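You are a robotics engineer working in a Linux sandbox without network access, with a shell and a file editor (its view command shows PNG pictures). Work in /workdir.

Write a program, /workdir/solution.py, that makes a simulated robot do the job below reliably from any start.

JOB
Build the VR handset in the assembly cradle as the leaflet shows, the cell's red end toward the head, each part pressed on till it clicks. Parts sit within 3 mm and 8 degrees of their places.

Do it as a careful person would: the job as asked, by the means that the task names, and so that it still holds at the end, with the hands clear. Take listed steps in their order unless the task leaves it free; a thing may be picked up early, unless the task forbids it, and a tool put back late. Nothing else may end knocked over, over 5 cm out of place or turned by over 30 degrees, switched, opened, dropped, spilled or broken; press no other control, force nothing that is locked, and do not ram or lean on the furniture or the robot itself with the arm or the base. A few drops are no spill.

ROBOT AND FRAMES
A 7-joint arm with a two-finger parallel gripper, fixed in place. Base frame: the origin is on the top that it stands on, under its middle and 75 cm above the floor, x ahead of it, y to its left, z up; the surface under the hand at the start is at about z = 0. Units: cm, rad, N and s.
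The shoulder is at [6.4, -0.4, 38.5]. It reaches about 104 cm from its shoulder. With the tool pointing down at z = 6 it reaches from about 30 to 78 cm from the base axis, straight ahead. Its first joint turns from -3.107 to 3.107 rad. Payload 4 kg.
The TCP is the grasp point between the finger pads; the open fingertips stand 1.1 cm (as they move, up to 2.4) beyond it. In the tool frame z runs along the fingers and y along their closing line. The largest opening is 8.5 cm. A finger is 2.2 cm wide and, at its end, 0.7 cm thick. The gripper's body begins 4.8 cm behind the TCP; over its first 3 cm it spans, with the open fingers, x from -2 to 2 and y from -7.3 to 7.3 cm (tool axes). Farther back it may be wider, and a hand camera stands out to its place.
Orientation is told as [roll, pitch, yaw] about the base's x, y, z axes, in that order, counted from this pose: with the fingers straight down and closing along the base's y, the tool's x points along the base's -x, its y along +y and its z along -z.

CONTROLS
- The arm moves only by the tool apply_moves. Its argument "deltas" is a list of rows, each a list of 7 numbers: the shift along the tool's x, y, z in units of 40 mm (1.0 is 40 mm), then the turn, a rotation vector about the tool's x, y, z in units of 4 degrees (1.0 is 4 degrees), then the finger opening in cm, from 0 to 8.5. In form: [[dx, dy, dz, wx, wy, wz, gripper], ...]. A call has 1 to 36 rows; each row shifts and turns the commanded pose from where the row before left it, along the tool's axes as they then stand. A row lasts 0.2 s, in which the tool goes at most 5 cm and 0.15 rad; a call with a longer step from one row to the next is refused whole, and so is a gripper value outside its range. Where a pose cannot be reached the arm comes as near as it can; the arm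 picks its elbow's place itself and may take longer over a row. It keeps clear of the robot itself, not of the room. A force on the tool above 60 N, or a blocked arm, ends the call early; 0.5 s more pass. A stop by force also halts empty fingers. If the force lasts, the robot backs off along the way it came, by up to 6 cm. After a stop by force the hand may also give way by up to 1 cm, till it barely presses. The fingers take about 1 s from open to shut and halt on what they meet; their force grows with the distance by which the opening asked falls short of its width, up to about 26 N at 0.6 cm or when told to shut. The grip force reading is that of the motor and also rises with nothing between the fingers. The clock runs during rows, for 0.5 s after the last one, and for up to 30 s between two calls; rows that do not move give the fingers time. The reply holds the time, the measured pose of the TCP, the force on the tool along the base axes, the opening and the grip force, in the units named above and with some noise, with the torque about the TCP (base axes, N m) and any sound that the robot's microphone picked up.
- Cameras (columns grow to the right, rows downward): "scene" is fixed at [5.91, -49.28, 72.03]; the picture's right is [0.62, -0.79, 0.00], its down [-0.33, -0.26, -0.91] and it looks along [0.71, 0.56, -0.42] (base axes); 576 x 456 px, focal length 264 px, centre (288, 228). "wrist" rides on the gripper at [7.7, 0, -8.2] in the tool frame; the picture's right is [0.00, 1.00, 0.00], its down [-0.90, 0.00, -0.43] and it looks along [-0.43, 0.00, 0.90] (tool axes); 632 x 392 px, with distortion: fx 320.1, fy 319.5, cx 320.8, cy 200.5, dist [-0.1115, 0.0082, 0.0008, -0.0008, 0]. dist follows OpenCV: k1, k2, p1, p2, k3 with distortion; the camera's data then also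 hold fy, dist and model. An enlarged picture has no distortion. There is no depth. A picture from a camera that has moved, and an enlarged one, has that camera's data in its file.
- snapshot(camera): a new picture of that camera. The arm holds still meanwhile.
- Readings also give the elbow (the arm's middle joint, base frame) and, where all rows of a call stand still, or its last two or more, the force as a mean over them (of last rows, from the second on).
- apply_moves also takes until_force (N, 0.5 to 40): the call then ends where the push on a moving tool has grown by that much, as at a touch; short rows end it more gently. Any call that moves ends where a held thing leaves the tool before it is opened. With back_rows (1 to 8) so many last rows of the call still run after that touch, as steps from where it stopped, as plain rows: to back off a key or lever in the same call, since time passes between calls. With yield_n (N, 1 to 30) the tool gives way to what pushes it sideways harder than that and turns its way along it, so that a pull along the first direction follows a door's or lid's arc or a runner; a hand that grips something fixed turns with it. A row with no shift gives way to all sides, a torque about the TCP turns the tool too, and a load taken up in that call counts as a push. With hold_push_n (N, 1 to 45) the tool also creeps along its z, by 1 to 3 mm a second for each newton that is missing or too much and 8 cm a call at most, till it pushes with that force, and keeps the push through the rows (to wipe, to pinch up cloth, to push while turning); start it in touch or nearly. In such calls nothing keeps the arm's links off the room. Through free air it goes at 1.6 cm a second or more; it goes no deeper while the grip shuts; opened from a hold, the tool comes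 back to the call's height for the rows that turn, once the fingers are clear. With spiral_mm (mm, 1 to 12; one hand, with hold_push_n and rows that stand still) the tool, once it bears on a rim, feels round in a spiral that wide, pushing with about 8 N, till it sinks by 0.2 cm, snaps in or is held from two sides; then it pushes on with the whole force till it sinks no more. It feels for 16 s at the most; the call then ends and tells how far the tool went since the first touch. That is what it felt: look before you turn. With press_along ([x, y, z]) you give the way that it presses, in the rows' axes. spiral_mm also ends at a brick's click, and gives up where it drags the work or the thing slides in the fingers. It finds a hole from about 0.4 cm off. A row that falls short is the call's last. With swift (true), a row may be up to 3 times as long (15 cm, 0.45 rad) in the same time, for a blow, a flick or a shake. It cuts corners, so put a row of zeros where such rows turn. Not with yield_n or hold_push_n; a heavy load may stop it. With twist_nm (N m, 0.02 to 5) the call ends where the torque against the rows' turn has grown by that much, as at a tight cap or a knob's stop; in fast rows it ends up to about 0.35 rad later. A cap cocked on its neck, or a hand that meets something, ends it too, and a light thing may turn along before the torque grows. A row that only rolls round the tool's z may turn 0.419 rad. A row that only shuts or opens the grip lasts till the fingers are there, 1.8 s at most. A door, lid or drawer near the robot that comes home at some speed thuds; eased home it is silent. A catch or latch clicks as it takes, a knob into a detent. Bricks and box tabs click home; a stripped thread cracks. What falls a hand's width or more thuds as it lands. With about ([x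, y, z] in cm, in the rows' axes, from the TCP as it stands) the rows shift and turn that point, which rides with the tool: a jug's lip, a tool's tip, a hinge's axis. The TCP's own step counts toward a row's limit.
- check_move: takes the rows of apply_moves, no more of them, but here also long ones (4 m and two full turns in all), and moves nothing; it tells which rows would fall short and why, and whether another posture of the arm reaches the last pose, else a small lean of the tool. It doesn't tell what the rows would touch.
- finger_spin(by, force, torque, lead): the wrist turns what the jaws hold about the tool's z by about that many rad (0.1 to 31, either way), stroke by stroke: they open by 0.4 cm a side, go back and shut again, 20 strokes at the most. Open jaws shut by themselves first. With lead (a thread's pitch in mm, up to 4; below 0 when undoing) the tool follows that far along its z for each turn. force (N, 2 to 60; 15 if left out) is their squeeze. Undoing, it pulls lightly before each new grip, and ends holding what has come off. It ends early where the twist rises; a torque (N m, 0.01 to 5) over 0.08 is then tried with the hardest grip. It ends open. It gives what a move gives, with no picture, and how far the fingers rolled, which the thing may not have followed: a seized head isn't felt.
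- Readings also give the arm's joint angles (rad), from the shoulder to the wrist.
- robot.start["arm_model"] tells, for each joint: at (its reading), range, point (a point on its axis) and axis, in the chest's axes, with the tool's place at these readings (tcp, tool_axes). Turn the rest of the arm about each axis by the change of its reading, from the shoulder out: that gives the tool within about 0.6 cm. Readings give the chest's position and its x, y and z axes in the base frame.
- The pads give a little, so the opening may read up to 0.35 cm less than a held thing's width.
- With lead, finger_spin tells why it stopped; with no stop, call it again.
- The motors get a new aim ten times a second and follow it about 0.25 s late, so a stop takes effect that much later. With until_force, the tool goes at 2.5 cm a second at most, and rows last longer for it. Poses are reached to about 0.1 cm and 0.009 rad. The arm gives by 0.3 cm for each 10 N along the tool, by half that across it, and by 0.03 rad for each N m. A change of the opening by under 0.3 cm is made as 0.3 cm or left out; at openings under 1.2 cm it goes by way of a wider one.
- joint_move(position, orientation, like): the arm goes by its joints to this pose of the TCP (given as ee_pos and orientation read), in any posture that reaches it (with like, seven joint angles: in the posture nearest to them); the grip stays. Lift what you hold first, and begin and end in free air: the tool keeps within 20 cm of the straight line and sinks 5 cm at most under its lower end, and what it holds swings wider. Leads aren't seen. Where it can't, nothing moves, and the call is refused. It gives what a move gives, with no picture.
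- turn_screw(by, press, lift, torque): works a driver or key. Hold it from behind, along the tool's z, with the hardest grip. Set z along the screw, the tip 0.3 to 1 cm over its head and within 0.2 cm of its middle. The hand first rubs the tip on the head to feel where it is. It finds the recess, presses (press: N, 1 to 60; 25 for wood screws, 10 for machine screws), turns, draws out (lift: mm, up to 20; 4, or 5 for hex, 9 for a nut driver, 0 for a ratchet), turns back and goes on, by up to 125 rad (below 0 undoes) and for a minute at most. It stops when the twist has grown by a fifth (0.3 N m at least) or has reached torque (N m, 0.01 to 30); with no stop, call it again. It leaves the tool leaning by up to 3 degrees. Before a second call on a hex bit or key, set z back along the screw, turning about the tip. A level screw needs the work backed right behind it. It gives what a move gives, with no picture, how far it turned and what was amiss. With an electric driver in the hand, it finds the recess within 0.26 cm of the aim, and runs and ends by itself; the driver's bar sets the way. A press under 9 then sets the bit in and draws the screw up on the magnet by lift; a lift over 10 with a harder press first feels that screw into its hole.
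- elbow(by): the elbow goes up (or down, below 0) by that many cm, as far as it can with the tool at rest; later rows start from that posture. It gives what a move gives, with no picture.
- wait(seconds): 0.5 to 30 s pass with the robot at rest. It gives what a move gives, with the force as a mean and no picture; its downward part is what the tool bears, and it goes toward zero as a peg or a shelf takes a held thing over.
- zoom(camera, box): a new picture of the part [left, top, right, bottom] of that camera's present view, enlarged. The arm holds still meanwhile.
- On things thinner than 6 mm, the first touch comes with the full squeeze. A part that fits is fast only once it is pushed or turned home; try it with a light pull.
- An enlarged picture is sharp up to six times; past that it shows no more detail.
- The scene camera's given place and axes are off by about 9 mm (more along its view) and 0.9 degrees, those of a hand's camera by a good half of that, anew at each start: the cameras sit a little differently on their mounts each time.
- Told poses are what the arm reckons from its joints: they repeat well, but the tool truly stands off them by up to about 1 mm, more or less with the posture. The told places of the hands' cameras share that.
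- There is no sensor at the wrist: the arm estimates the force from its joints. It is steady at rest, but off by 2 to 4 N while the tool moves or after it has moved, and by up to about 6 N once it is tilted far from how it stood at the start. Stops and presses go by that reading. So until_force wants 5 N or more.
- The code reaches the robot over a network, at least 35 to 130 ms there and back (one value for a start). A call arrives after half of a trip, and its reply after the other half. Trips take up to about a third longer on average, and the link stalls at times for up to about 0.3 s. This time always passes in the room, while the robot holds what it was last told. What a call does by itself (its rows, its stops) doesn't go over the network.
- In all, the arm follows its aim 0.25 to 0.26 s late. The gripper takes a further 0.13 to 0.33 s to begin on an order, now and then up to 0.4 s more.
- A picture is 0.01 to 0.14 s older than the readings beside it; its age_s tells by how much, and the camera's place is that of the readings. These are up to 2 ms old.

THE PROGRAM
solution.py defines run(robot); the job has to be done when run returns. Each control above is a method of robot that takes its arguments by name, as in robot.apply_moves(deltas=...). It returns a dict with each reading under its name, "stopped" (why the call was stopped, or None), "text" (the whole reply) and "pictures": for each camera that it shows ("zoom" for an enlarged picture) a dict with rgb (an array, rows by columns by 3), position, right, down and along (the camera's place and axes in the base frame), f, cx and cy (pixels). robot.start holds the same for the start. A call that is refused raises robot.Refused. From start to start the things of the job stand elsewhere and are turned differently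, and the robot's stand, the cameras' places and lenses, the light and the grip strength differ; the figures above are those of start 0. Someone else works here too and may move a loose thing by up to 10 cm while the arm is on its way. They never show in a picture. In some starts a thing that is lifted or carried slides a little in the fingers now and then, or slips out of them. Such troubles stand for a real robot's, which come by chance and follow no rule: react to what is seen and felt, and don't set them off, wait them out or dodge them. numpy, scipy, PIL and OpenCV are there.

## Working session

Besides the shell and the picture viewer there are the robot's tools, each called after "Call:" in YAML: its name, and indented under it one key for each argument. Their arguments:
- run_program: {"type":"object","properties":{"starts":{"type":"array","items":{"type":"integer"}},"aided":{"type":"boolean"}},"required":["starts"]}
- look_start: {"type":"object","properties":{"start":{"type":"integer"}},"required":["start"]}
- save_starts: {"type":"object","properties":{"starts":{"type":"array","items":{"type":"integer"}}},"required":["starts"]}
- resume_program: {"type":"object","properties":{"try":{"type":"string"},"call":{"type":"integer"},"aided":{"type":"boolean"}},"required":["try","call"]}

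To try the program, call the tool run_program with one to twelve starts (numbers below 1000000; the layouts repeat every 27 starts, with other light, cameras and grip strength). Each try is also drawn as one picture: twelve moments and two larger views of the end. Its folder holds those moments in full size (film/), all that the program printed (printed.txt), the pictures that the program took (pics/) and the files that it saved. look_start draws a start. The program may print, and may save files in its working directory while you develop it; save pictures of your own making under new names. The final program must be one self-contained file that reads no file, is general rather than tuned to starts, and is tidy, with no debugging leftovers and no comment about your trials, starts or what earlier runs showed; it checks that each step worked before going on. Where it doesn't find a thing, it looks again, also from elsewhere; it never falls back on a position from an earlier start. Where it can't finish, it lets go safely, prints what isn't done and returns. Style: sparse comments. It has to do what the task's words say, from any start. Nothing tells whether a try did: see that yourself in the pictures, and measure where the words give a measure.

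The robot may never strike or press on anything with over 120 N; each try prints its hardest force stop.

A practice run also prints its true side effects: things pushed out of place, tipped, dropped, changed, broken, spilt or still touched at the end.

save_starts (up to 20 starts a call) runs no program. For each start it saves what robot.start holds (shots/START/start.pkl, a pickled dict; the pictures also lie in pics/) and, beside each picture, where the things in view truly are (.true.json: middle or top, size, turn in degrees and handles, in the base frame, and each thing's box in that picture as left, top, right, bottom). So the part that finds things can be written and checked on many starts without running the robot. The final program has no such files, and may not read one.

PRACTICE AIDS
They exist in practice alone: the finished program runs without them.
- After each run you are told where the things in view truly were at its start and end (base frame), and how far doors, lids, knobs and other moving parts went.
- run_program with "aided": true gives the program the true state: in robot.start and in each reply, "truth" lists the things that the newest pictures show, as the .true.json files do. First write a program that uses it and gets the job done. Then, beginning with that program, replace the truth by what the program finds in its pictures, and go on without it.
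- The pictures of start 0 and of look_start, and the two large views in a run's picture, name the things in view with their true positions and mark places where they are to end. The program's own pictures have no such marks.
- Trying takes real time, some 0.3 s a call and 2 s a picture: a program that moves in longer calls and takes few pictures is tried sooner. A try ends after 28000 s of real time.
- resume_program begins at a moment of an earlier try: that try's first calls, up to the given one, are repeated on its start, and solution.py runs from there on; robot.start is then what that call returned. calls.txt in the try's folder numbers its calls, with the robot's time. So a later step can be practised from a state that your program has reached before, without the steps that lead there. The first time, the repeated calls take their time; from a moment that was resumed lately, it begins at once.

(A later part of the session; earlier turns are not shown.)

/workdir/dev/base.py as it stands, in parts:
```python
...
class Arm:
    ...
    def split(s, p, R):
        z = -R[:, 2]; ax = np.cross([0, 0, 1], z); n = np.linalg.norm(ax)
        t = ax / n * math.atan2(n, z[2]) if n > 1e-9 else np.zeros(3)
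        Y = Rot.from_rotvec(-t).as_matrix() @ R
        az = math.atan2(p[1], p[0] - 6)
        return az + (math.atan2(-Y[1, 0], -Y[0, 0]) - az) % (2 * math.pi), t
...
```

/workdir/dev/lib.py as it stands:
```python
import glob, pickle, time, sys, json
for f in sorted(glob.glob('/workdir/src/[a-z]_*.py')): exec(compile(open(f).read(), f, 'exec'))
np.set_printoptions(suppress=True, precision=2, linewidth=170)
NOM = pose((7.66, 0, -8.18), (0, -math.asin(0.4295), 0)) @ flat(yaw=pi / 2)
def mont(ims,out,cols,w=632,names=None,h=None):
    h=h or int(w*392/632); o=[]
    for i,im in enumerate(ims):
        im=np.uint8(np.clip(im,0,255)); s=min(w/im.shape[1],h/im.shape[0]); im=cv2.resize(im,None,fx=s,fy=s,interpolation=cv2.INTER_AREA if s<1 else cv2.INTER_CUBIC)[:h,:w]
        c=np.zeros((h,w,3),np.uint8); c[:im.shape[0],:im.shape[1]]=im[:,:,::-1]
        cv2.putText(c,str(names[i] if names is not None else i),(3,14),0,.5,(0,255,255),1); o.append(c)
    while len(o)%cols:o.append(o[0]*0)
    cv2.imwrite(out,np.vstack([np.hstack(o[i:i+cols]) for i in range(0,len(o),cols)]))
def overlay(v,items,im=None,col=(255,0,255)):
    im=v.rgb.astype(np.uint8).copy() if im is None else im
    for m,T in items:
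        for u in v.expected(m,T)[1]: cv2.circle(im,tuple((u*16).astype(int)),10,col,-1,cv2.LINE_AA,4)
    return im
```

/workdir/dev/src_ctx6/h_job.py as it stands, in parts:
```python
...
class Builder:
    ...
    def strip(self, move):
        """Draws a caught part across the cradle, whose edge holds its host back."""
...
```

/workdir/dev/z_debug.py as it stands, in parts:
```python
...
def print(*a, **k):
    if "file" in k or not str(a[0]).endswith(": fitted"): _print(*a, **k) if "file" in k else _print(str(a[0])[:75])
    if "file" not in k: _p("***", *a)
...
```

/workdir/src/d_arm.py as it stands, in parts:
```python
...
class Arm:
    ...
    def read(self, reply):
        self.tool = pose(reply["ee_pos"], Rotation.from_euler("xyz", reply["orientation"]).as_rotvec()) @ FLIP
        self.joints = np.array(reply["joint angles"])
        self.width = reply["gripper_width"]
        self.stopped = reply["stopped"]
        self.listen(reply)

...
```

Call:
run_program:
  starts: [107,113,114,115,116,117,118,119,120,121,123,124]

```text
start 107: the program ran to its end; ended at 319 s after 213 calls; force stops 0; side effects: none; picture: runs/066_start107/film.png
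truly, at the start (base frame, cm): lower shell middle [65.7, -3.6, 1.0], turned 133.0 degrees; circuit board middle [14.9, 27.5, 0.7], turned 84.0 degrees; square key middle [47.3, 10.9, 1.0], turned 88.0 degrees; face plate middle [72.4, 17.1, 0.9], turned 34.0 degrees; battery cell middle [43.0, 17.2, 1.3], turned -135.0 degrees; battery cover middle [81.2, -0.5, 0.8], turned -121.0 degrees; leaflet middle [62.0, 37.2, 14.2], turned 0.0 degrees; parts rest middle [26.5, 11.5, 0.8], turned 0.0 degrees; blue binder middle [91.5, 18.5, 9.2], turned 0.0 degrees
truly, at the end (base frame, cm): lower shell middle [50.2, 18.5, 1.6], turned 0.0 degrees; circuit board middle [45.5, 18.6, 2.5], turned 0.0 degrees; stick module middle [44.5, 18.6, 3.2], turned -90.0 degrees; square key middle [46.6, 19.6, 3.4], turned 0.0 degrees; square key middle [46.6, 17.6, 3.4], turned 180.0 degrees; face plate middle [45.5, 18.6, 2.8], turned 0.0 degrees; thumb cap middle [44.5, 18.6, 4.6], turned 43.0 degrees; battery cover middle [53.1, 18.5, 2.7], turned 0.0 degrees; leaflet middle [62.0, 37.2, 14.2], turned 0.0 degrees; parts rest middle [26.5, 11.5, 0.8], turned 0.0 degrees; blue binder middle [91.5, 18.5, 9.2], turned 0.0 degrees
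lower shell: the cell is not where it was
The handset is built.
cpu 37

start 113: the program ran to its end; ended at 322 s after 211 calls; force stops 0; side effects: none; picture: runs/066_start113/film.png
truly, at the start (base frame, cm): lower shell middle [66.5, 4.9, 1.0], turned 152.0 degrees; circuit board middle [53.5, 12.2, 1.0], turned 40.0 degrees; stick module middle [36.8, 10.7, 1.2], turned 152.0 degrees; square key middle [41.8, 12.0, 1.0], turned -26.0 degrees; square key middle [28.4, 21.6, 1.0], turned -104.0 degrees; face plate middle [66.9, 21.9, 0.9], turned 92.0 degrees; thumb cap middle [48.6, -3.1, 0.8], turned 156.0 degrees; battery cell middle [49.4, 4.8, 0.7], turned -166.0 degrees; battery cover middle [81.4, 12.8, 0.8], turned -47.0 degrees; ballpoint pen middle [28.6, 64.1, 6.4], turned -180.0 degrees; label printer plug middle [9.5, 51.5, 3.2], turned -180.0 degrees; leaflet middle [60.8, 34.3, 14.2], turned -2.0 degrees; ballpoint pen middle [28.7, 66.5, 6.4], turned 180.0 degrees; pen pot middle [29.5, 65.0, 4.9], turned 180.0 degrees; parts rest middle [26.5, 11.5, 0.8], turned 0.0 degrees; label printer cord middle [10.9, 61.1, 1.6]
truly, at the end (base frame, cm): lower shell middle [50.1, 18.4, 1.6], turned 0.0 degrees; circuit board middle [45.4, 18.4, 2.5], turned 0.0 degrees; stick module middle [44.4, 18.4, 3.2], turned 90.0 degrees; square key middle [46.5, 19.4, 3.4], turned -90.0 degrees; square key middle [46.5, 17.4, 3.4], turned 0.0 degrees; face plate middle [45.4, 18.4, 2.8], turned 0.0 degrees; thumb cap middle [44.4, 18.4, 4.6], turned 155.0 degrees; battery cover middle [53.0, 18.4, 2.7], turned 0.0 degrees; leaflet middle [60.8, 34.3, 14.2], turned -2.0 degrees; parts rest middle [26.5, 11.5, 0.8], turned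 0.0 degrees; blue binder middle [91.5, 18.5, 9.2], turned 0.0 degrees
The handset is built.
cpu 36

start 114: the program ran to its end; ended at 341 s after 191 calls; force stops 0; side effects: none; picture: runs/066_start114/film.png
truly, at the start (base frame, cm): lower shell middle [48.3, -27.0, 1.0], turned -41.0 degrees; circuit board middle [28.2, 26.7, 0.7], turned -122.0 degrees; stick module middle [47.0, 5.8, 1.2], turned 153.0 degrees; square key middle [29.5, 16.0, 1.0], turned -156.0 degrees; square key middle [9.3, 27.1, 1.0], turned -151.0 degrees; face plate middle [24.0, -10.3, 0.9], turned 175.0 degrees; battery cell middle [25.3, 18.8, 0.7], turned 42.0 degrees; battery cover middle [53.3, -14.5, 0.8], turned -122.0 degrees; ballpoint pen middle [55.0, 49.8, 6.4], turned 135.0 degrees; ballpoint pen middle [56.7, 51.5, 6.4], turned 135.0 degrees; pen pot middle [56.2, 49.9, 4.9], turned 135.0 degrees; label printer plug middle [32.5, 54.4, 3.2], turned 135.0 degrees; label printer cord middle [40.3, 60.2, 1.6]; printer lid middle [54.0, 66.0, 8.3], turned to -0.0 degrees (shut 0.0, open 105.0); right black folder cover flap middle [74.4, 38.7, 1.0], turned to -0.0 degrees (shut 0.0, open 180.0); leaflet middle [62.1, 3.7, 14.2], turned -44.0 degrees
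truly, at the end (base frame, cm): lower shell middle [37.9, 2.4, 1.6], turned -45.0 degrees; circuit board middle [34.6, 5.7, 2.5], turned -45.0 degrees; stick module middle [33.9, 6.4, 3.2], turned -135.0 degrees; square key middle [36.1, 5.6, 3.4], turned 45.0 degrees; square key middle [34.7, 4.2, 3.4], turned 135.0 degrees; face plate middle [34.6, 5.7, 2.8], turned -45.0 degrees; thumb cap middle [33.9, 6.4, 4.6], turned 74.0 degrees; battery cover middle [40.0, 0.3, 2.7], turned -45.0 degrees; leaflet middle [62.1, 3.7, 14.2], turned -44.0 degrees; parts rest middle [16.3, 14.1, 0.8], turned -45.0 degrees; blue binder middle [67.2, -26.9, 9.2], turned -45.0 degrees
truly, parts that move: printer lid turns from 0 (shut) to 105 (open) degrees: -0 at the start, -0 to -0 on the way, -0 at the end; right black folder cover flap turns from 0 (shut) to 180 (open) degrees: -0 at the start, -0 to -0 on the way, -0 at the end
The handset is built.
cpu 34

start 115: the program ran to its end; ended at 414 s after 251 calls; force stops 0; side effects: none; picture: runs/066_start115/film.png
truly, at the start (base frame, cm): lower shell middle [69.4, 15.3, 1.0], turned -114.0 degrees; circuit board middle [23.6, 12.3, 1.6], turned 154.0 degrees; stick module middle [30.7, 18.7, 1.2], turned 50.0 degrees; square key middle [47.6, 35.4, 1.0], turned 119.0 degrees; square key middle [35.2, 33.2, 1.0], turned -84.0 degrees; face plate middle [57.9, 34.9, 0.9], turned -83.0 degrees; thumb cap middle [72.8, 28.9, 0.8], turned 108.0 degrees; battery cell middle [9.3, 35.9, 0.7], turned -173.0 degrees; battery cover middle [44.6, 12.8, 0.8], turned 100.0 degrees; leaflet middle [62.2, 46.4, 14.2], turned -1.0 degrees; parts rest middle [20.8, 14.8, 0.8], turned -34.0 degrees
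truly, at the end (base frame, cm): lower shell middle [45.2, 28.5, 1.6], turned 0.0 degrees; circuit board middle [40.5, 28.5, 2.5], turned 0.0 degrees; stick module middle [39.5, 28.5, 3.2], turned 0.0 degrees; square key middle [41.6, 27.5, 3.4], turned -91.0 degrees; square key middle [41.6, 29.5, 3.4], turned -1.0 degrees; face plate middle [40.5, 28.5, 2.8], turned 0.0 degrees; thumb cap middle [39.5, 28.5, 4.6], turned 109.0 degrees; battery cover middle [48.1, 28.4, 2.7], turned 0.0 degrees; leaflet middle [62.2, 46.4, 14.2], turned -1.0 degrees; parts rest middle [20.8, 14.8, 0.8], turned -34.0 degrees; blue binder middle [86.5, 28.5, 9.2], turned 0.0 degrees
truly, parts that move: right black folder cover flap turns from 0 (shut) to 180 (open) degrees: -0 at the start, -0 to -0 on the way, -0 at the end
circuit board: stopped in row 7: the held thing left the tool; the commande
face plate: the face plate is not where it was
The handset is built.
cpu 56

start 116: the program ran to its end; ended at 382 s after 239 calls; force stops 0; side effects: none; picture: runs/066_start116/film.png
truly, at the start (base frame, cm): lower shell middle [69.3, 10.6, 1.0], turned 178.0 degrees; circuit board middle [43.1, 22.2, 1.0], turned 131.0 degrees; stick module middle [52.9, 23.1, 1.2], turned -42.0 degrees; face plate middle [21.9, 33.1, 0.9], turned 48.0 degrees; thumb cap middle [49.8, 17.9, 0.8], turned -70.0 degrees; battery cell middle [30.4, 26.4, 1.0], turned 85.0 degrees; battery cover middle [61.8, 31.9, 0.8], turned -163.0 degrees
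truly, at the end (base frame, cm): lower shell middle [40.2, 28.5, 1.6], turned 0.0 degrees; circuit board middle [35.6, 28.6, 2.5], turned 1.0 degrees; square key middle [36.7, 27.6, 3.4], turned 89.0 degrees; square key middle [36.7, 29.6, 3.4], turned -180.0 degrees; face plate middle [35.6, 28.6, 2.8], turned 0.0 degrees; thumb cap middle [34.6, 28.5, 4.6], turned -69.0 degrees; battery cover middle [43.2, 28.5, 2.7], turned 0.0 degrees; leaflet middle [54.0, 46.2, 14.2], turned -2.0 degrees; parts rest middle [16.5, 21.5, 0.8], turned 0.0 degrees; blue binder middle [81.5, 28.5, 9.2], turned 0.0 degrees; green binder middle [85.9, 28.5, 9.2], turned 0.0 degrees
cell: the arm fell short of a pose
The handset is built.
cpu 45

start 117: the program ran to its end; ended at 335 s after 217 calls; force stops 0; side effects: none; picture: runs/066_start117/film.png
truly, at the start (base frame, cm): lower shell middle [65.0, 18.2, 1.0], turned 35.0 degrees; circuit board middle [36.9, 31.2, 0.7], turned 83.0 degrees; square key middle [34.6, 36.8, 1.0], turned -8.0 degrees; face plate middle [39.7, 6.1, 0.9], turned -8.0 degrees; thumb cap middle [45.0, 31.8, 0.8], turned 170.0 degrees; battery cell middle [44.7, 23.6, 1.3], turned -3.0 degrees; battery cover middle [60.5, 2.0, 0.8], turned -145.0 degrees; leaflet middle [62.0, 40.8, 14.2], turned 0.0 degrees; parts rest middle [21.5, 16.5, 0.8], turned 0.0 degrees
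truly, at the end (base frame, cm): lower shell middle [45.1, 23.5, 1.6], turned 0.0 degrees; circuit board middle [40.5, 23.5, 2.5], turned 0.0 degrees; stick module middle [39.5, 23.5, 3.2], turned 90.0 degrees; square key middle [41.6, 24.5, 3.4], turned -180.0 degrees; square key middle [41.6, 22.5, 3.4], turned 0.0 degrees; face plate middle [40.5, 23.5, 2.8], turned 0.0 degrees; thumb cap middle [39.5, 23.5, 4.6], turned -99.0 degrees; battery cover middle [48.1, 23.5, 2.7], turned 0.0 degrees; leaflet middle [62.0, 40.8, 14.2], turned 0.0 degrees; parts rest middle [21.5, 16.5, 0.8], turned 0.0 degrees; blue binder middle [86.5, 23.5, 9.2], turned 0.0 degrees
truly, parts that move: right black folder cover flap turns from 0 (shut) to 180 (open) degrees: -0 at the start, -0 to -0 on the way, -0 at the end; printer lid turns from 0 (shut) to 105 (open) degrees: -0 at the start, -0 to -0 on the way, -0 at the end
The handset is built.
cpu 37

start 118: the program ran to its end; ended at 402 s after 239 calls; force stops 0; side effects: none; picture: runs/066_start118/film.png
truly, at the start (base frame, cm): lower shell middle [18.3, -21.7, 1.0], turned -104.0 degrees; circuit board middle [54.7, -22.4, 1.0], turned 58.0 degrees; stick module middle [46.4, -34.5, 1.2], turned 51.0 degrees; square key middle [48.6, -5.9, 1.0], turned -99.0 degrees; square key middle [83.6, -19.8, 1.0], turned 122.0 degrees; face plate middle [54.1, -14.5, 0.9], turned -95.0 degrees; thumb cap middle [60.4, -40.8, 0.8], turned -43.0 degrees; battery cell middle [63.8, -30.7, 0.7], turned 131.0 degrees; battery cover middle [42.8, -19.2, 0.8], turned -119.0 degrees; parts rest middle [68.5, -21.5, 0.8], turned 180.0 degrees; leaflet middle [34.2, -43.7, 14.2], turned 179.0 degrees
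truly, at the end (base frame, cm): lower shell middle [44.8, -28.6, 1.6], turned 180.0 degrees; circuit board middle [49.4, -28.6, 2.5], turned -180.0 degrees; square key middle [48.3, -27.6, 3.4], turned -180.0 degrees; square key middle [48.3, -29.6, 3.4], turned -90.0 degrees; face plate middle [49.4, -28.6, 2.8], turned 180.0 degrees; thumb cap middle [50.4, -28.6, 4.6], turned 132.0 degrees; battery cover middle [41.9, -28.6, 2.7], turned -180.0 degrees; leaflet middle [34.2, -43.7, 14.2], turned 179.0 degrees; parts rest middle [68.5, -21.5, 0.8], turned 180.0 degrees; blue binder middle [3.5, -28.5, 9.2], turned 180.0 degrees
The handset is built.
cpu 43

start 119: the program ran to its end; ended at 342 s after 202 calls; force stops 0; side effects: none; picture: runs/066_start119/film.png
truly, at the start (base frame, cm): lower shell middle [35.9, -39.1, 1.0], turned 10.0 degrees; circuit board middle [35.1, 6.9, 0.7], turned -157.0 degrees; stick module middle [53.8, -15.1, 1.2], turned -151.0 degrees; square key middle [40.8, 3.3, 1.0], turned -54.0 degrees; square key middle [45.9, -8.3, 1.0], turned 162.0 degrees; face plate middle [30.0, -14.4, 1.0], turned 56.0 degrees; battery cell middle [31.9, -24.5, 0.7], turned 43.0 degrees; battery cover middle [56.5, -30.6, 0.8], turned -143.0 degrees; leaflet middle [63.9, -11.9, 14.2], turned -44.0 degrees; ballpoint pen middle [58.5, 32.2, 6.4], turned 135.0 degrees; ballpoint pen middle [60.3, 33.8, 6.4], turned 135.0 degrees; pen pot middle [59.8, 32.2, 4.9], turned 135.0 degrees; label printer plug middle [36.1, 36.8, 3.2], turned 135.0 degrees; parts rest middle [19.8, -3.5, 0.8], turned -45.0 degrees; label printer cord middle [43.8, 42.5, 1.6]; right black folder cover flap middle [78.0, 21.0, 1.0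], turned to -0.0 degrees (shut 0.0, open 180.0)
truly, at the end (base frame, cm): lower shell middle [41.5, -15.3, 1.6], turned -45.0 degrees; circuit board middle [38.3, -12.0, 2.5], turned -45.0 degrees; stick module middle [37.6, -11.3, 3.2], turned -45.0 degrees; square key middle [39.8, -12.1, 3.4], turned -136.0 degrees; square key middle [38.3, -13.5, 3.4], turned 135.0 degrees; face plate middle [38.3, -12.0, 2.8], turned -45.0 degrees; thumb cap middle [37.6, -11.3, 4.6], turned 171.0 degrees; battery cover middle [43.6, -17.4, 2.7], turned -45.0 degrees; leaflet middle [63.9, -11.9, 14.2], turned -44.0 degrees; parts rest middle [19.8, -3.5, 0.8], turned -45.0 degrees; blue binder middle [70.7, -44.5, 9.2], turned -45.0 degrees
truly, parts that move: right black folder cover flap turns from 0 (shut) to 180 (open) degrees: -0 at the start, -0 to -0 on the way, -0 at the end
The handset is built.
cpu 40

start 120: the program ran to its end; ended at 360 s after 217 calls; force stops 0; side effects: none; picture: runs/066_start120/film.png
truly, at the start (base frame, cm): lower shell middle [69.3, 15.0, 1.0], turned 124.0 degrees; circuit board middle [44.0, 28.4, 1.3], turned -172.0 degrees; stick module middle [22.2, 28.8, 1.2], turned 162.0 degrees; square key middle [43.7, 33.8, 1.0], turned 106.0 degrees; square key middle [28.7, 29.0, 1.0], turned -178.0 degrees; face plate middle [54.9, 15.8, 0.9], turned -146.0 degrees; thumb cap middle [75.4, 28.2, 0.8], turned -69.0 degrees; battery cell middle [36.1, 22.5, 1.1], turned -94.0 degrees; battery cover middle [59.2, 30.5, 0.8], turned 153.0 degrees
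truly, at the end (base frame, cm): lower shell middle [45.1, 28.4, 1.6], turned 0.0 degrees; circuit board middle [40.4, 28.4, 2.5], turned 0.0 degrees; stick module middle [39.4, 28.4, 3.2], turned 90.0 degrees; square key middle [41.5, 27.4, 3.4], turned -90.0 degrees; square key middle [41.5, 29.4, 3.4], turned 90.0 degrees; face plate middle [40.4, 28.4, 2.8], turned 0.0 degrees; thumb cap middle [39.4, 28.4, 4.6], turned -69.0 degrees; battery cover middle [48.0, 28.4, 2.7], turned 0.0 degrees; leaflet middle [62.4, 46.5, 14.2], turned -1.0 degrees; parts rest middle [21.5, 21.5, 0.8], turned 0.0 degrees; blue binder middle [86.5, 28.5, 9.2], turned 0.0 degrees
The handset is built.
cpu 47

start 121: the program ran to its end; ended at 329 s after 203 calls; force stops 0; side effects: none; picture: runs/066_start121/film.png
truly, at the start (base frame, cm): lower shell middle [62.9, 25.1, 1.0], turned -35.0 degrees; circuit board middle [27.9, 13.9, 0.7], turned -27.0 degrees; stick module middle [29.0, 32.9, 1.2], turned 65.0 degrees; square key middle [30.5, 21.6, 1.0], turned -102.0 degrees; square key middle [37.2, 19.8, 1.0], turned 66.0 degrees; face plate middle [13.6, 37.1, 0.9], turned 132.0 degrees; thumb cap middle [56.8, 12.8, 0.8], turned 53.0 degrees; battery cell middle [36.2, 13.9, 0.7], turned 173.0 degrees; battery cover middle [48.3, 22.7, 0.8], turned -144.0 degrees; parts rest middle [16.5, 21.5, 0.8], turned 0.0 degrees; leaflet middle [48.8, 44.2, 14.2], turned 0.0 degrees; label printer plug middle [-0.5, 61.5, 3.2], turned 180.0 degrees; ballpoint pen middle [18.7, 74.1, 6.4], turned -180.0 degrees; ballpoint pen middle [18.7, 76.5, 6.4], turned 180.0 degrees; pen pot middle [19.5, 75.0, 4.9], turned 180.0 degrees; label printer cord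 middle [0.9, 71.1, 1.6]
truly, at the end (base frame, cm): lower shell middle [40.2, 28.5, 1.6], turned 0.0 degrees; circuit board middle [35.6, 28.6, 2.5], turned 0.0 degrees; square key middle [36.7, 29.5, 3.4], turned 180.0 degrees; square key middle [36.7, 27.5, 3.4], turned 90.0 degrees; face plate middle [35.6, 28.6, 2.8], turned 0.0 degrees; thumb cap middle [34.6, 28.6, 4.6], turned 53.0 degrees; battery cover middle [43.2, 28.5, 2.7], turned 0.0 degrees; leaflet middle [48.8, 44.2, 14.2], turned 0.0 degrees; parts rest middle [16.5, 21.5, 0.8], turned 0.0 degrees; blue binder middle [81.5, 28.5, 9.2], turned 0.0 degrees; green binder middle [85.9, 28.5, 9.2], turned 0.0 degrees
The handset is built.
cpu 36

start 123: the program ran to its end; ended at 346 s after 202 calls; force stops 0; side effects: none; picture: runs/066_start123/film.png
truly, at the start (base frame, cm): lower shell middle [71.1, 0.9, 1.0], turned 88.0 degrees; circuit board middle [34.7, 16.1, 1.2], turned 145.0 degrees; square key middle [37.4, 2.8, 1.0], turned 24.0 degrees; face plate middle [30.7, 25.6, 0.9], turned 124.0 degrees; thumb cap middle [55.6, 25.1, 0.8], turned -140.0 degrees; battery cell middle [43.3, 4.6, 0.7], turned -63.0 degrees; battery cover middle [71.6, 19.1, 0.8], turned 155.0 degrees; leaflet middle [62.0, 35.8, 14.2], turned 0.0 degrees; blue binder middle [86.5, 18.5, 9.2], turned 0.0 degrees
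truly, at the end (base frame, cm): lower shell middle [45.2, 18.5, 1.6], turned 0.0 degrees; circuit board middle [40.5, 18.6, 2.5], turned 0.0 degrees; stick module middle [39.5, 18.6, 3.2], turned -90.0 degrees; square key middle [41.6, 17.6, 3.4], turned 180.0 degrees; square key middle [41.6, 19.6, 3.4], turned 0.0 degrees; face plate middle [40.5, 18.6, 2.8], turned 0.0 degrees; thumb cap middle [39.5, 18.6, 4.6], turned -49.0 degrees; battery cover middle [48.1, 18.5, 2.7], turned 0.0 degrees; leaflet middle [62.0, 35.8, 14.2], turned 0.0 degrees; parts rest middle [21.5, 11.5, 0.8], turned 0.0 degrees; blue binder middle [86.5, 18.5, 9.2], turned 0.0 degrees
lower shell: the circuit board is not where it was
The handset is built.
cpu 40

start 124: the program ran to its end; ended at 283 s after 196 calls; force stops 0; side effects: none; picture: runs/066_start124/film.png
truly, at the start (base frame, cm): lower shell middle [67.2, 19.9, 1.0], turned -148.0 degrees; circuit board middle [33.3, 28.7, 1.1], turned 63.0 degrees; stick module middle [37.5, 38.2, 1.2], turned -27.0 degrees; square key middle [37.7, 20.1, 1.0], turned 16.0 degrees; face plate middle [33.6, 4.3, 0.9], turned 98.0 degrees; battery cell middle [44.7, 17.1, 0.7], turned -105.0 degrees; battery cover middle [67.4, 33.3, 0.8], turned -14.0 degrees
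truly, at the end (base frame, cm): lower shell middle [45.2, 28.5, 1.6], turned 0.0 degrees; circuit board middle [40.5, 28.5, 2.5], turned 0.0 degrees; stick module middle [39.5, 28.5, 3.2], turned 0.0 degrees; square key middle [41.6, 29.5, 3.4], turned 0.0 degrees; square key middle [41.6, 27.5, 3.4], turned 90.0 degrees; face plate middle [40.5, 28.5, 2.8], turned 0.0 degrees; thumb cap middle [39.5, 28.5, 4.6], turned 96.0 degrees; battery cover middle [48.1, 28.5, 2.7], turned 0.0 degrees; leaflet middle [62.3, 46.4, 14.2], turned 0.0 degrees; parts rest middle [21.5, 21.5, 0.8], turned 0.0 degrees; blue binder middle [86.5, 28.5, 9.2], turned 0.0 degrees
truly, parts that move: right black folder cover flap turns from 0 (shut) to 180 (open) degrees: -0 at the start, -0 to -0 on the way, -0 at the end
The handset is built.
cpu 36
```

```bash
cd /workdir; cp -r src dev/src_ctx8; grep -B7 -A6 "fell short" runs/066_start116/trace.txt | cut -c1-180; ls -d runs/*_start{52,79,25} 2>/dev/null; grep -vE "map_fixtures|sight| at \[|seat_fits|recognise" $(ls -d runs/*_start52 | tail -1)/trace.txt | cut -c1-150 | head -40
```

```text
  286 set_grip z2.70 F[0.0, 1.0, 2.6] w5.09 g35.7 CLICK   
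  291 park at [40.73  0.42  5.6  -0.42 -0.32 -0.72] j [ 1.08  1.22  0.33  2.52 -0.41 -1.05 -0.75]
  291 in_hand #35 cell 0.83 slip [ 0.05  0.05 -0.09 -0.08 -0.05  1.41]
  295 lower feel left 0.21 z2.64 F[0.5, -0.1, 6.8] w5.09 g36.3 CLICK
  296 set_grip z2.65 F[1.1, -0.6, 1.9] w6.31 g0.1 CLICK   
  298 withdraw z4.75 F[1.3, 1.2, 0.7] w6.31 g0.1 CLICK   OUTOFREACH
  298 park #36 cell 0.61 [44.   16.53  0.24] y86.4 t6.4 d [-0.02  0.08 -0.    0.16 -0.    1.39]
  302 *** cell: the arm fell short of a pose
  306 untangle at [35.95  0.4  22.01 -0.42 -0.   -0.12] j [ 0.29  0.34 -0.14  2.17 -3.04 -0.51  2.62]
  316 POSTURE untangle [ 0.39  0.34 -0.    2.18 -0.    0.51 -0.41] z22.00 F[0.6, -0.4, -0.3] w6.31 g0.2 CLICK
  318 look at [42.41  0.4  30.71 -0.4  -0.   -0.  ] j [ 0.4   0.37  0.01  1.74  0.    1.03 -0.4 ]
  318 sight cell ['0.85 [43.95 16.41]', '0.53 [44.16 16.4 ]']
  318 sight cell []
  318 sight cell []
runs/018_start52
runs/026_start79
runs/030_start79
runs/031_start79
runs/032_start79
runs/033_start79
runs/035_start79
runs/037_start79
runs/039_start79
runs/040_start79
runs/041_start79
runs/042_start79
runs/059_start79
runs/060_start79
runs/061_start52
runs/061_start79
  30 cal [40.3  28.52  0.  ] y0.0 t0.0 [-0.14 -0.44  0.52 -0.62  0.24  1.  ] 1.0028
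  44 triangulate #15 circuit board 0.75 [34.17 17.5   1.41] y-95.5 t2.7
  52 triangulate #17 face plate 0.90 [32.69 17.15  0.11] y159.4 t0.4
  52 MOVE lower shell fit cost 0.1 open 5.1 blockers [] held [-0.3   0.   -2.89 -0.   -0.   -3.14]
  57 aim_grasp #18 lower shell 0.87 [59.92 26.58  0.  ] y104.4 t0.0 d [ 0.03  0.1   0.   -0.   -0.05  0.01]
  61 pick feel left 0.10 z2.94 F[-2.7, 0.5, 0.5] w5.13 g0.0 
  62 set_grip z2.92 F[-2.7, 0.5, 0.6] w3.6 g32.8    
  67 in_hand #19 lower shell 0.77 slip [-0.02 -0.03 -0.07 -0.1   0.08  0.01]
  70 insert feel left 0.02 z4.11 F[-2.5, -1.0, 0.6] w3.6 g32.6 
  72 insert feel left 0.38 z3.55 F[-1.0, 1.1, -1.3] w3.6 g32.8 
  74 press z3.55 F[-1.0, 1.0, -1.3] w3.6 g33.2    
  75 set_grip z3.52 F[-0.6, 0.5, -0.7] w4.29 g0.1    
  76 *** lower shell: fitted
  76 MOVE circuit board shake cost 1.4 open 4.2 blockers [] held [-0.9   0.   -3.23  0.   -0.1  -0.  ]
  80 aim_grasp #21 circuit board 0.63 [34.09 17.39  1.42] y-95.0 t2.7 d [ 0.11 -0.07  0.    0.08  0.16  0.53]
  83 pick feel left 0.04 z4.53 F[-2.7, -1.7, 1.5] w4.29 g0.0 
  85 set_grip z4.61 F[-2.1, -1.8, 3.7] w2.67 g33.1    
  117 go z9.05 F[-3.2, 0.8, -0.7] w0.0 g26.7   stopped in row 7: the held thing left the tool; the commanded pose is now the measured one 
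  117 *** circuit board: stopped in row 7: the held thing left the tool; the commanded pose is now the measured one
  118 set_grip z9.04 F[-3.1, 0.7, -0.7] w0.0 g26.6    
  210 *** Stopped, as the circuit board is nowhere to be seen. Not fitted: circuit board, stick module, first key, second key, face plate, thumb cap, 
```

```bash
cd /workdir && grep -E "cell" runs/066_start116/trace.txt | grep -E "MOVE|triang|aim|\*\*\*" | cut -c1-170; for r in $(ls -d runs/*_start{35,62,89}); do echo $r; grep -h "MOVE cell" $r/trace.txt | head -2; done; rm -f view/a.png; python3 dev/dbg.py 3 520 066_116:34r 061_52:14r,15r,16r,21r,17r
```

```text
  58 triangulate #17 cell 0.86 [30.39 26.52  0.29] y85.0 t6.7
  270 MOVE cell park cost 35.3 open 6.6 blockers [] held [ 1.15 -0.08 -2.29  0.56 -0.67 -1.61]
  280 aim_grasp #34 cell 0.88 [30.32 26.49  0.29] y84.7 t6.5 d [-0.03  0.04  0.   -0.04 -0.13 -0.21]
  302 *** cell: the arm fell short of a pose
  321 MOVE cell fit cost 0.2 open 2.9 blockers [] held [ 0.    0.   -2.7  -0.   -0.   -3.14]
  325 aim_grasp #39 cell 0.85 [44.07 16.41 -0.01] y85.2 t0.0 d [ 0.02 -0.02  0.01 -0.    0.   -0.01]
  353 *** cell: fitted
runs/017_start35
runs/023_start62
  241 MOVE cell fits=False cost 9.4 open 2.9 blockers [] held [-1.8   0.   -3.07 -0.   -0.   -3.14]
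  261 MOVE cell fits=False cost 9.8 open 2.9 blockers [] held [-2.17  0.   -2.87 -0.31  0.   -3.13]
runs/063_start89
  558 MOVE cell park cost 9.7 open 2.9 blockers [] held [-1.97 -0.   -2.82 -0.16  0.   -3.14]
  580 MOVE cell fit cost 0.2 open 2.9 blockers [] held [ 0.   -0.   -2.7  -0.    0.   -3.14]grep: runs/017_start35/trace.txt: No such file or directory
```

View /workdir/view/a.png

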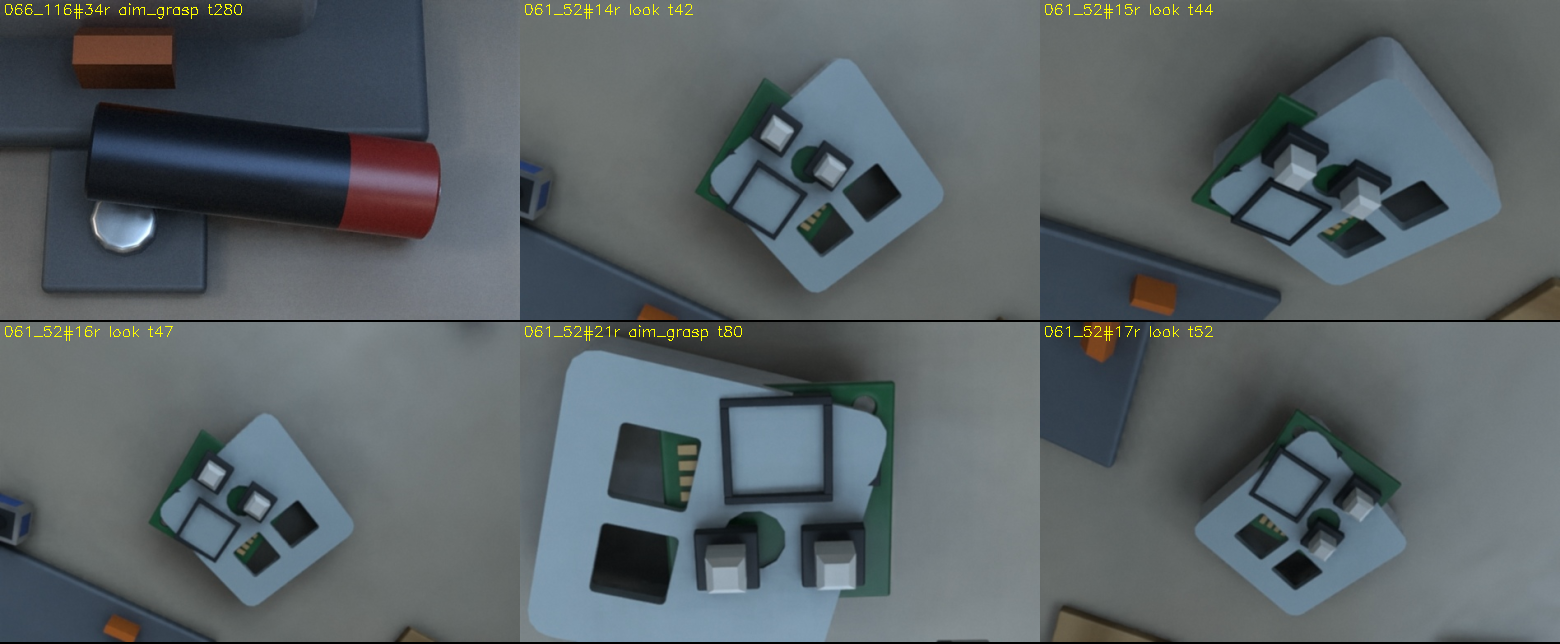

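```bash
cd /workdir; ls dev; for r in 030 031 032 033 035 037 039 040 041 042; do echo "== $r"; head -c 500 runs/${r}_start79/printed.txt; done
```

```text
E.npy
base.py
build.sh
cache
cal0.py
data.py
dbg.py
ds.py
fit.pkl
fit2.py
fitm.py
lib.py
mont.py
obst.py
obst2.py
obst3.py
ortho.py
pm.py
src_ctx6
src_ctx8
stats.py
sub.py
t1.py
t10.py
t11.py
t12.py
t13.py
t14.py
t15.py
t16.py
t2.py
t20.py
t21.py
t22.py
t23.py
t24.py
t25.py
t26.py
t27.py
t28.py
t29.py
t3.py
t30.py
t30s.py
t31.py
t32.py
t33.py
t4.py
t5.py
t6.py
t7.py
t8.py
t9.py
x1.py
x10.py
x11.py
x12.py
x13.py
x14.py
x15.py
x16.py
x17.py
x18.py
x19.py
x2.py
x3.py
x4.py
x5.py
x6.py
x6_common.py
x7.py
x7_setup.py
x8.py
x9.py
x_common.py
x_peek.py
z_debug.py
z_drop.py
z_offset.py
== 030
lower shell: the circuit board does not come off the face plate
lower shell: the circuit board does not come off the face plate
lower shell: the circuit board does not come off the face plate
Stopped, as the circuit board is nowhere to be seen. Not fitted: lower shell, circuit board, stick module, first key, second key, face plate, thumb cap, cell, battery cover.
cpu 58
== 031
start z4.67 F [0.5, -0.2, 0.7] M [-0.1, 0.15, 0.08] w 2.73 circ [34.1, 17.5, 2.2] y-95.0 t4 face [32.6, 17.1, 1.0] y159.0 t1
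Traceback (most recent call last):
  File "solution.py", line 888, in run
    arm.go(raised(home, 1), raised(tilted, 0.5), step=1); x.show("tilted")
Traceback (most recent call last):
  File "solution.py", line 891, in run
    b, p, d, axis, T = carry(x); far = p * (1, 1, 0) + 2.9 * d
                       ~~~~~^^^
  File "solution.py", line 885, in carry
    arm.go(raised(arm.aim, 5), raised(goal, 5), goal, step=2)
start z4.69 F [1.5, 0.4, 1.1] M [-0.19, 0.23, 0.25] w 2.69 circ [55.2, -2.2, 2.2] y-38.0 t4 face [54.7, -3.7, 1.0] y-143.0 t1
tilted z6.33 F [1.6, 0.8, -1.1] M [-0.04, 0.35, 0.12] w 2.69 circ [54.7, -3.5, 4.3] y-37.0 t29 face [54.5, -4.4, 2.5] y-145.0 t25
bend 0.1 z5.58 F [1.4, 0.5, 0.9] M [-0.22, 0.53, 0.16] w 2.73 circ [54.9, -3.2, 3.5] y-39.0 t24 face [54.6, -4.2, 1.7] y-145.0 t19
bend 0.2 z5.39 F [0.0, -4.1, 12.1] M [-0.39, 0.82, 0.28] w 2.73 circ [55.0, -3.1, 3.2] y-38.0 t19 face [54.6, -4.== 035
[32.38  0.53  4.67 -2.19  0.04 -0.07] [47.44  0.64  5.29 -1.94  0.05 -0.06]
set z5.33 F [0.1, -0.5, -1.5] M [0.0, 0.14, 0.1] w 2.69 circ [43.8, 29.4, 2.8] y-75.0 t4 face [42.5, 28.5, 1.6] y180.0 t2
pull 0 z5.29 F [-5.2, -1.0, 7.9] M [-0.46, 0.18, 0.06] w 2.69 circ [44.1, 29.4, 2.8] y-75.0 t3 face [42.7, 28.4, 1.6] y180.0 t3
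pull 1 z5.29 F [-11.1, -0.3, 2.7] M [-0.3, 0.83, 0.22] w 2.69 circ [44.2, 29.4, 2.9] y-74.0 t1 face [42.7, 28.5, 1.7] y180.0 t6
pull 2 z5.42 F [-18.5, -0.7, 5.7] M [-0.29, 1.== 037
[32.38  0.53  4.67 -2.19  0.04 -0.07] [47.44  0.64  5.29 -1.94  0.05 -0.06]
set z5.33 F [0.4, -0.5, -1.4] M [0.02, 0.17, 0.1] w 2.69 circ [43.8, 29.4, 2.8] y-75.0 t4 face [42.5, 28.5, 1.6] y180.0 t2
[[ 4.91  0.11  2.07]
 [ 2.98 -0.42  2.07]]
down z4.83 F [-1.7, -0.4, 4.9] M [-0.1, 0.12, 0.11] w 0.0 circ [43.8, 29.5, 2.8] y-74.0 t5 face [42.5, 28.5, 1.5] y-179.0 t0
push 0 1.40 z4.83 F [-6.0, -0.5, 7.3] M [-0.08, 0.14, 0.08] w 0.0 circ [44.0, 29.6, 2.8] y-73.0 t4 face [42.7, 28.6, 1.5] y180.0 t0
p== 039
Traceback (most recent call last):
  File "solution.py", line 901, in run
    arm.go(raised(k, 5), raised(to, 4)); arm.feel(to); arm.set_grip(4); arm.withdraw()
    ~~~~~~^^^^^^^^^^^^^^^^^^^^^^^^^^^^^
  File "solution.py", line 587, in go
    raise Setback(self.stopped)
<run_path>.S== 040
Traceback (most recent call last):
  File "solution.py", line 901, in run
    arm.go(raised(k, 5), raised(to, 4)); arm.feel(to); arm.set_grip(4); arm.withdraw()
    ~~~~~~^^^^^^^^^^^^^^^^^^^^^^^^^^^^^
  File "solution.py", line 587, in go
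    raise Setback(self.stopped)
<run_path>.S== 041
set z5.19 F [0.5, 0.8, -0.1] M [-0.25, 0.11, 0.26] w 2.73 circ [39.1, 22.0, 2.7] y15.0 t11 face [40.1, 20.8, 1.3] y-91.0 t6
free z8.74 F [0.0, 0.4, -0.5] M [-0.15, 0.06, 0.02] w 3.99 circ [39.1, 22.0, 2.7] y15.0 t12 face [40.1, 20.9, 1.2] y-91.0 t8
down z4.57 F [-0.2, 0.4, 4.5] M [-0.16, -0.05, 0.16] w 0.0 circ [39.2, 21.9, 2.9] y21.0 t14 face [40.1, 20.8, 1.4] y-88.0 t12
push 0 z4.48 F [-0.8, -0.6, 12.7] M [-0.14, 0.02, 0.15] w 0.0 circ [39.3, 21.9, 3.0] y21.0 t14 face [40.2, 20.8, 1.4] y-88.0 == 042
down z4.45 F [0.5, 0.5, 0.9] M [-0.27, 0.07, 0.23] w 3.99 circ [39.1, 22.0, 2.6] y16.0 t12 face [40.1, 20.9, 1.2] y-92.0 t8
push 0 z4.41 F [0.4, 0.0, 6.7] M [-0.28, 0.14, 0.22] w 3.99 circ [39.1, 22.1, 2.6] y17.0 t12 face [40.2, 20.9, 1.2] y-92.0 t7
push 1 z4.35 F [-0.5, -0.6, 14.4] M [-0.31, 0.22, 0.22] w 4.03 circ [39.1, 22.1, 2.6] y17.0 t11 face [40.2, 21.0, 1.2] y-92.0 t7
push 2 z4.29 F [-1.3, -0.5, 21.4] M [-0.32, 0.22, 0.22] w 4.12 circ [39.2, 22.1, 2.6] y17.0 t11 face [40.3, 21.0, 1.2] y-
```

```bash
cd /workdir; ls runs/061_start52 runs/061_start52/film | head -30; for r in 52 79; do grep -E "triang|sight|\*\*\*" runs/061_start$r/trace.txt | awk '$1>100' | cut -c1-130 | grep -v '\[\]' | head -8; done; rm -f view/a.png; python3 dev/dbg.py 3 520 061_52:22r,23r,24r 061_79:22r,23r,24r
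```

```text
runs/061_start52:
calls.txt
dbg.pkl
film
film.png
pics
printed.txt
solution.py
trace.txt

runs/061_start52/film:
00_0s.png
01_15s.png
02_42s.png
03_57s.png
04_69s.png
05_85s.png
06_97s.png
07_122s.png
08_139s.png
09_160s.png
10_194s.png
11_210s.png
  117 *** circuit board: stopped in row 7: the held thing left the tool; the commanded pose is now the measured one
  210 *** Stopped, as the circuit board is nowhere to be seen. Not fitted: circuit board, stick module, first key, second key, fac
  121 *** circuit board: stopped in row 1: the held thing left the tool; the commanded pose is now the measured one
  214 *** Stopped, as the circuit board is nowhere to be seen. Not fitted: circuit board, stick module, first key, second key, fac
```

View /workdir/view/a.png

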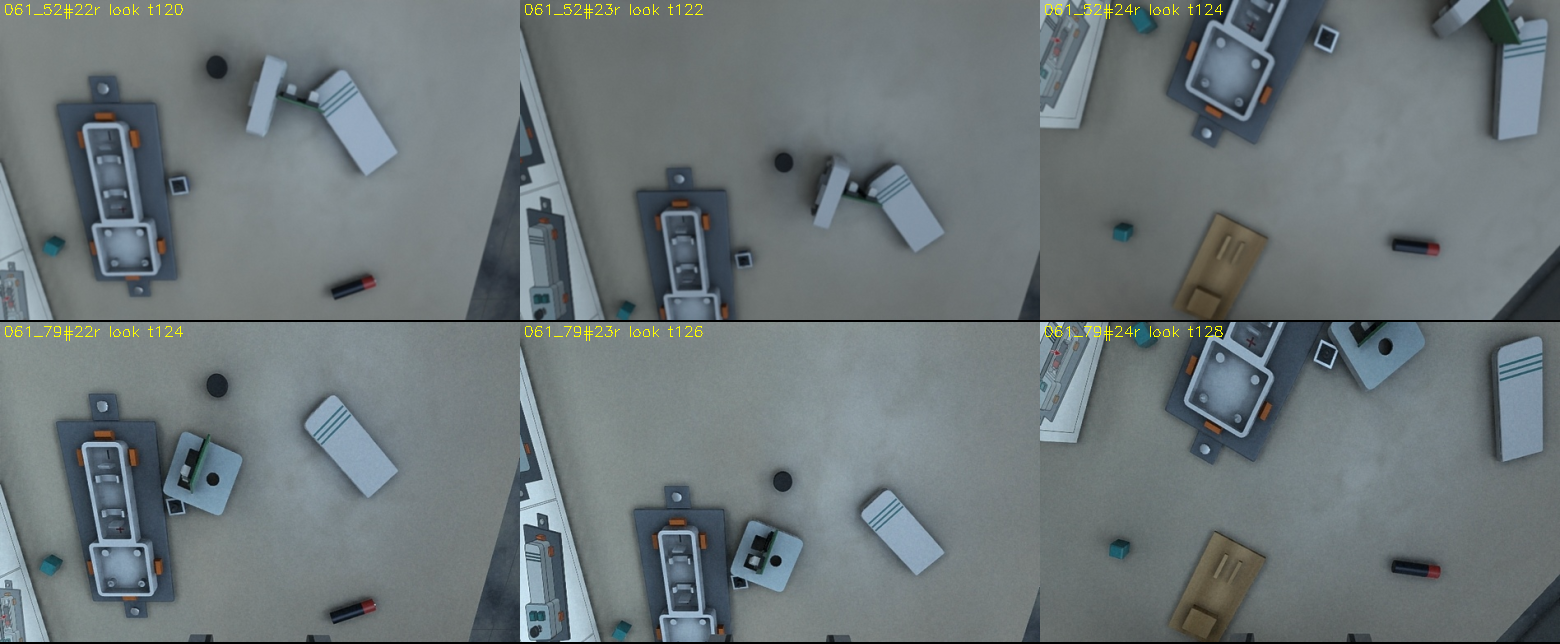

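```bash
cd /workdir; cat src/*.py > /tmp/s.py; python3 - <<'E'
import ast,collections,re
s=open('/tmp/s.py').read(); t=ast.parse(s)
loads=collections.Counter(); stores=set()
for n in ast.walk(t):
    if isinstance(n,ast.Name): (loads.update([n.id]) if isinstance(n.ctx,ast.Load) else stores.add(n.id))
    elif isinstance(n,ast.Attribute): (loads.update([n.attr]) if isinstance(n.ctx,ast.Load) else stores.add(n.attr))
    elif isinstance(n,(ast.FunctionDef,ast.ClassDef)): stores.add(n.name)
    elif isinstance(n,ast.alias): stores.add(n.asname or n.name)
print('unused',[x for x in stores if not loads[x]])
for f in ast.walk(t):
    if isinstance(f,ast.FunctionDef):
        L={n.id for n in ast.walk(f) if isinstance(n,ast.Name) and isinstance(n.ctx,ast.Load)}
        S={n.id for n in ast.walk(f) if isinstance(n,ast.Name) and isinstance(n.ctx,ast.Store)}|{a.arg for a in f.args.args}
        if S-L-{'_','self'}: print(f.name,S-L-{'_','self'})
print(collections.Counter(min(len(l),130) for l in s.split('\n') if len(l)>120))
print([(c,s.count('"%s"'%c)) for c in re.findall(r'^    "(\w+)": \(\(',s,re.M)])
print([l.strip() for l in s.split('\n') if '#' in l and '---' not in l])
E
awk 'length>120 {print FILENAME": "FNR": "$0}' src/*.py; sed -n 80,120p src/b_models.py
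```

```text
unused ['onto', 'run', '_']
shake {'part'}
Counter({122: 8, 121: 3, 123: 3, 124: 2, 126: 1})
[('pale', 4), ('shade', 7), ('black', 11), ('hole', 2), ('metal', 2), ('green', 2), ('teal', 2), ('red', 2), ('orange', 2), ('stripe', 2), ('wood', 5), ('paper', 2), ('grey', 2), ('blue', 2)]
["# A part's origin is under its middle; once fitted, its x points from the head to the handle's end.", "# Ranges of brightness, of red over green and of blue over green, as logarithms against the desk's.", 'self.drop = 0.75 * self.rolls  # the fingers have no room in the battery bay', 'self.swerve = 0.6 * (shape is cover_shape)  # it has to pass close by the face plate']
src/b_models.py: 23:     plus = [apply(flat(-0.7, 0, 0.38, k * pi / 2), [(0.07, -0.07, 0), (0.4, -0.07, 0), (0.4, 0.07, 0)]) for k in range(4)]
src/b_models.py: 109:     pieces = [box(-12, 12.2, -13, 21.6, 6.4, 10.6), prism(circle(11, 0), 6.4), prism(circle(3.2, 10, -5.8, 16.8, 8), 90)]
src/d_arm.py: 57:     body = [prism(circle(3.85, -10.1, n=16), -24), prism(circle(4.8, -24, n=12), -35), box(-2, 2, -4.1, 4.1, -10.1, -4.8),
src/d_arm.py: 227:             trust = np.concatenate([m.strength / (1 + m.misses(inv(m.view.camera) @ T) ** 2) for m, T in matches.items()])
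src/e_search.py: 78:         spread = (0.12, 0.05, 0.3 if sliding else 0.008, 0.005, 0.15 if turning else 0.008, 0.001 if model.plain else 0.02)
src/e_search.py: 107:         seen = view.inside(view.project(coarse)) & ~view.blocked(coarse.reshape(-1, 3), others).reshape(coarse.shape[:2])
src/e_search.py: 163:             if len(kept) < most and all(norm(apply(T, model.corners) - apply(K, model.corners)).max() > 1.5 for _, K in kept):
src/f_desk.py: 45:         self.stances = [grounded(self.model, pose(turn=(0, pitch, 0)) @ pose(-self.model.centre)) for pitch in (0, *falls)]
src/f_desk.py: 94:         Part("stick module", module_shape, 0.12, pi / 2, (-5.65, 0, 2.02), 18, round_grips(0.45, 1.6, 2, (0, 0.45, -0.45)),
src/f_desk.py: 102:              [Grip(x, 0, 0.28, 0, 1.38, abs(x), abs(x) < 1.1) for x in (0, 1, -1, 1.8, -1.8)], [Grip(0, 0, 1.38, 0, 0)]),
src/f_desk.py: 141:         gaps = {thing: gap(model, T, thing.model, thing.pose) - self.caution * thing.margin for thing in self.things(but)}
src/f_desk.py: 210:         sunk = room < -0.3 or any(thing.model.nearest(apply(inv(thing.pose), column)) < -0.05 for thing in self.handset())
src/f_desk.py: 248:         twins = [part for part in self.parts if part.shape is thing.shape and part is not thing and part.pose is not None]
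src/f_desk.py: 265:                 if other.model.radius > part.model.radius and gap(part.model, part.pose, other.model, other.pose) < -0.14:
src/g_plan.py: 96:         return self.crowding([(hand, tool), (hand_model(round(width, 1)), tool), (hand, half_way), (hand, start)], [part])
src/g_plan.py: 135:             options.append((self.effort(tool) + turn + self.approach(part, tool, top.width, top.width)[0], tool, top.width))
src/h_job.py: 232:         rating, held = max((held_fit(view, model, grasp.held, arm.width) for model in part.squeezed(grasp.held, arm.width)),
    solids = [Solid("pale", prism(rect(-4.6, 4.6, -1.79, 1.79, 0.4, (0.6, 0, 0, 0.6)), 1.47)),
              Solid("shade", box(-4.15, 4.15, -1.35, 1.35, 0, 0.4), edges=False)]
    stripes = [rect(x - 0.094, x + 0.094, -1.695, 1.695, 1.53) for x in (2.215, 2.715, 3.215)]
    return solids + [Solid("stripe", prism(stripe, 1.45), edges=False) for stripe in stripes], stripes


def rest_shape():
    pieces = [(-6.5, 6.5, -3, 3, 0, 0.3), (-5.1, -2.3, -1.4, 1.4, 0.3, 1.5), (2.2, 5, 0.7, 1, 0.3, 1),
              (2.2, 5, -1, -0.7, 0.3, 1)]
    return [Solid("wood", box(*piece)) for piece in pieces], []


def leaflet_shape():
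    sheet = Solid("paper", rect(-21, 21, -5.95, -5.65, 0.05), rect(-21, 21, 1.8, 2.1, 28.45))
    return [sheet, Solid(None, rect(-21, 21, -5.6, 5.9, 0), rect(-20, 20, 1, 1.1, 24), edges=False)], []


def binders_shape():
    return [Solid("blue", box(-1.1, 1.1, -11.1, 11.1, 0.8, 17.6)),
            Solid(None, box(1.2, 26, -11, 11, 0.8, 17.5), edges=False),
            Solid("wood", box(-3.2, 25.2, -9, 9, 0, 0.8)),
            Solid("wood", box(-3, -1.3, 5.6, 7.6, 0.8, 5)), Solid("wood", box(-3, -1.3, -7.6, -5.6, 0.8, 5))], []


def stand_shape():
    return [Solid("grey", prism(circle(12.5, 11, n=48), 12)), Solid(None, prism(circle(4, 0), 11), edges=False)], []


def pedestal_shape():
    pieces = [box(-12, 12.2, -13, 21.6, 6.4, 10.6), prism(circle(11, 0), 6.4), prism(circle(3.2, 10, -5.8, 16.8, 8), 90)]
    return [Solid(None, piece, edges=False) for piece in pieces], []


def backdrop_shape():
    """The space behind the leaflet, where the desk's divider stands."""
    return [Solid(None, box(-9, 70, 23.5, 40, 0, 39), edges=False)], []
```

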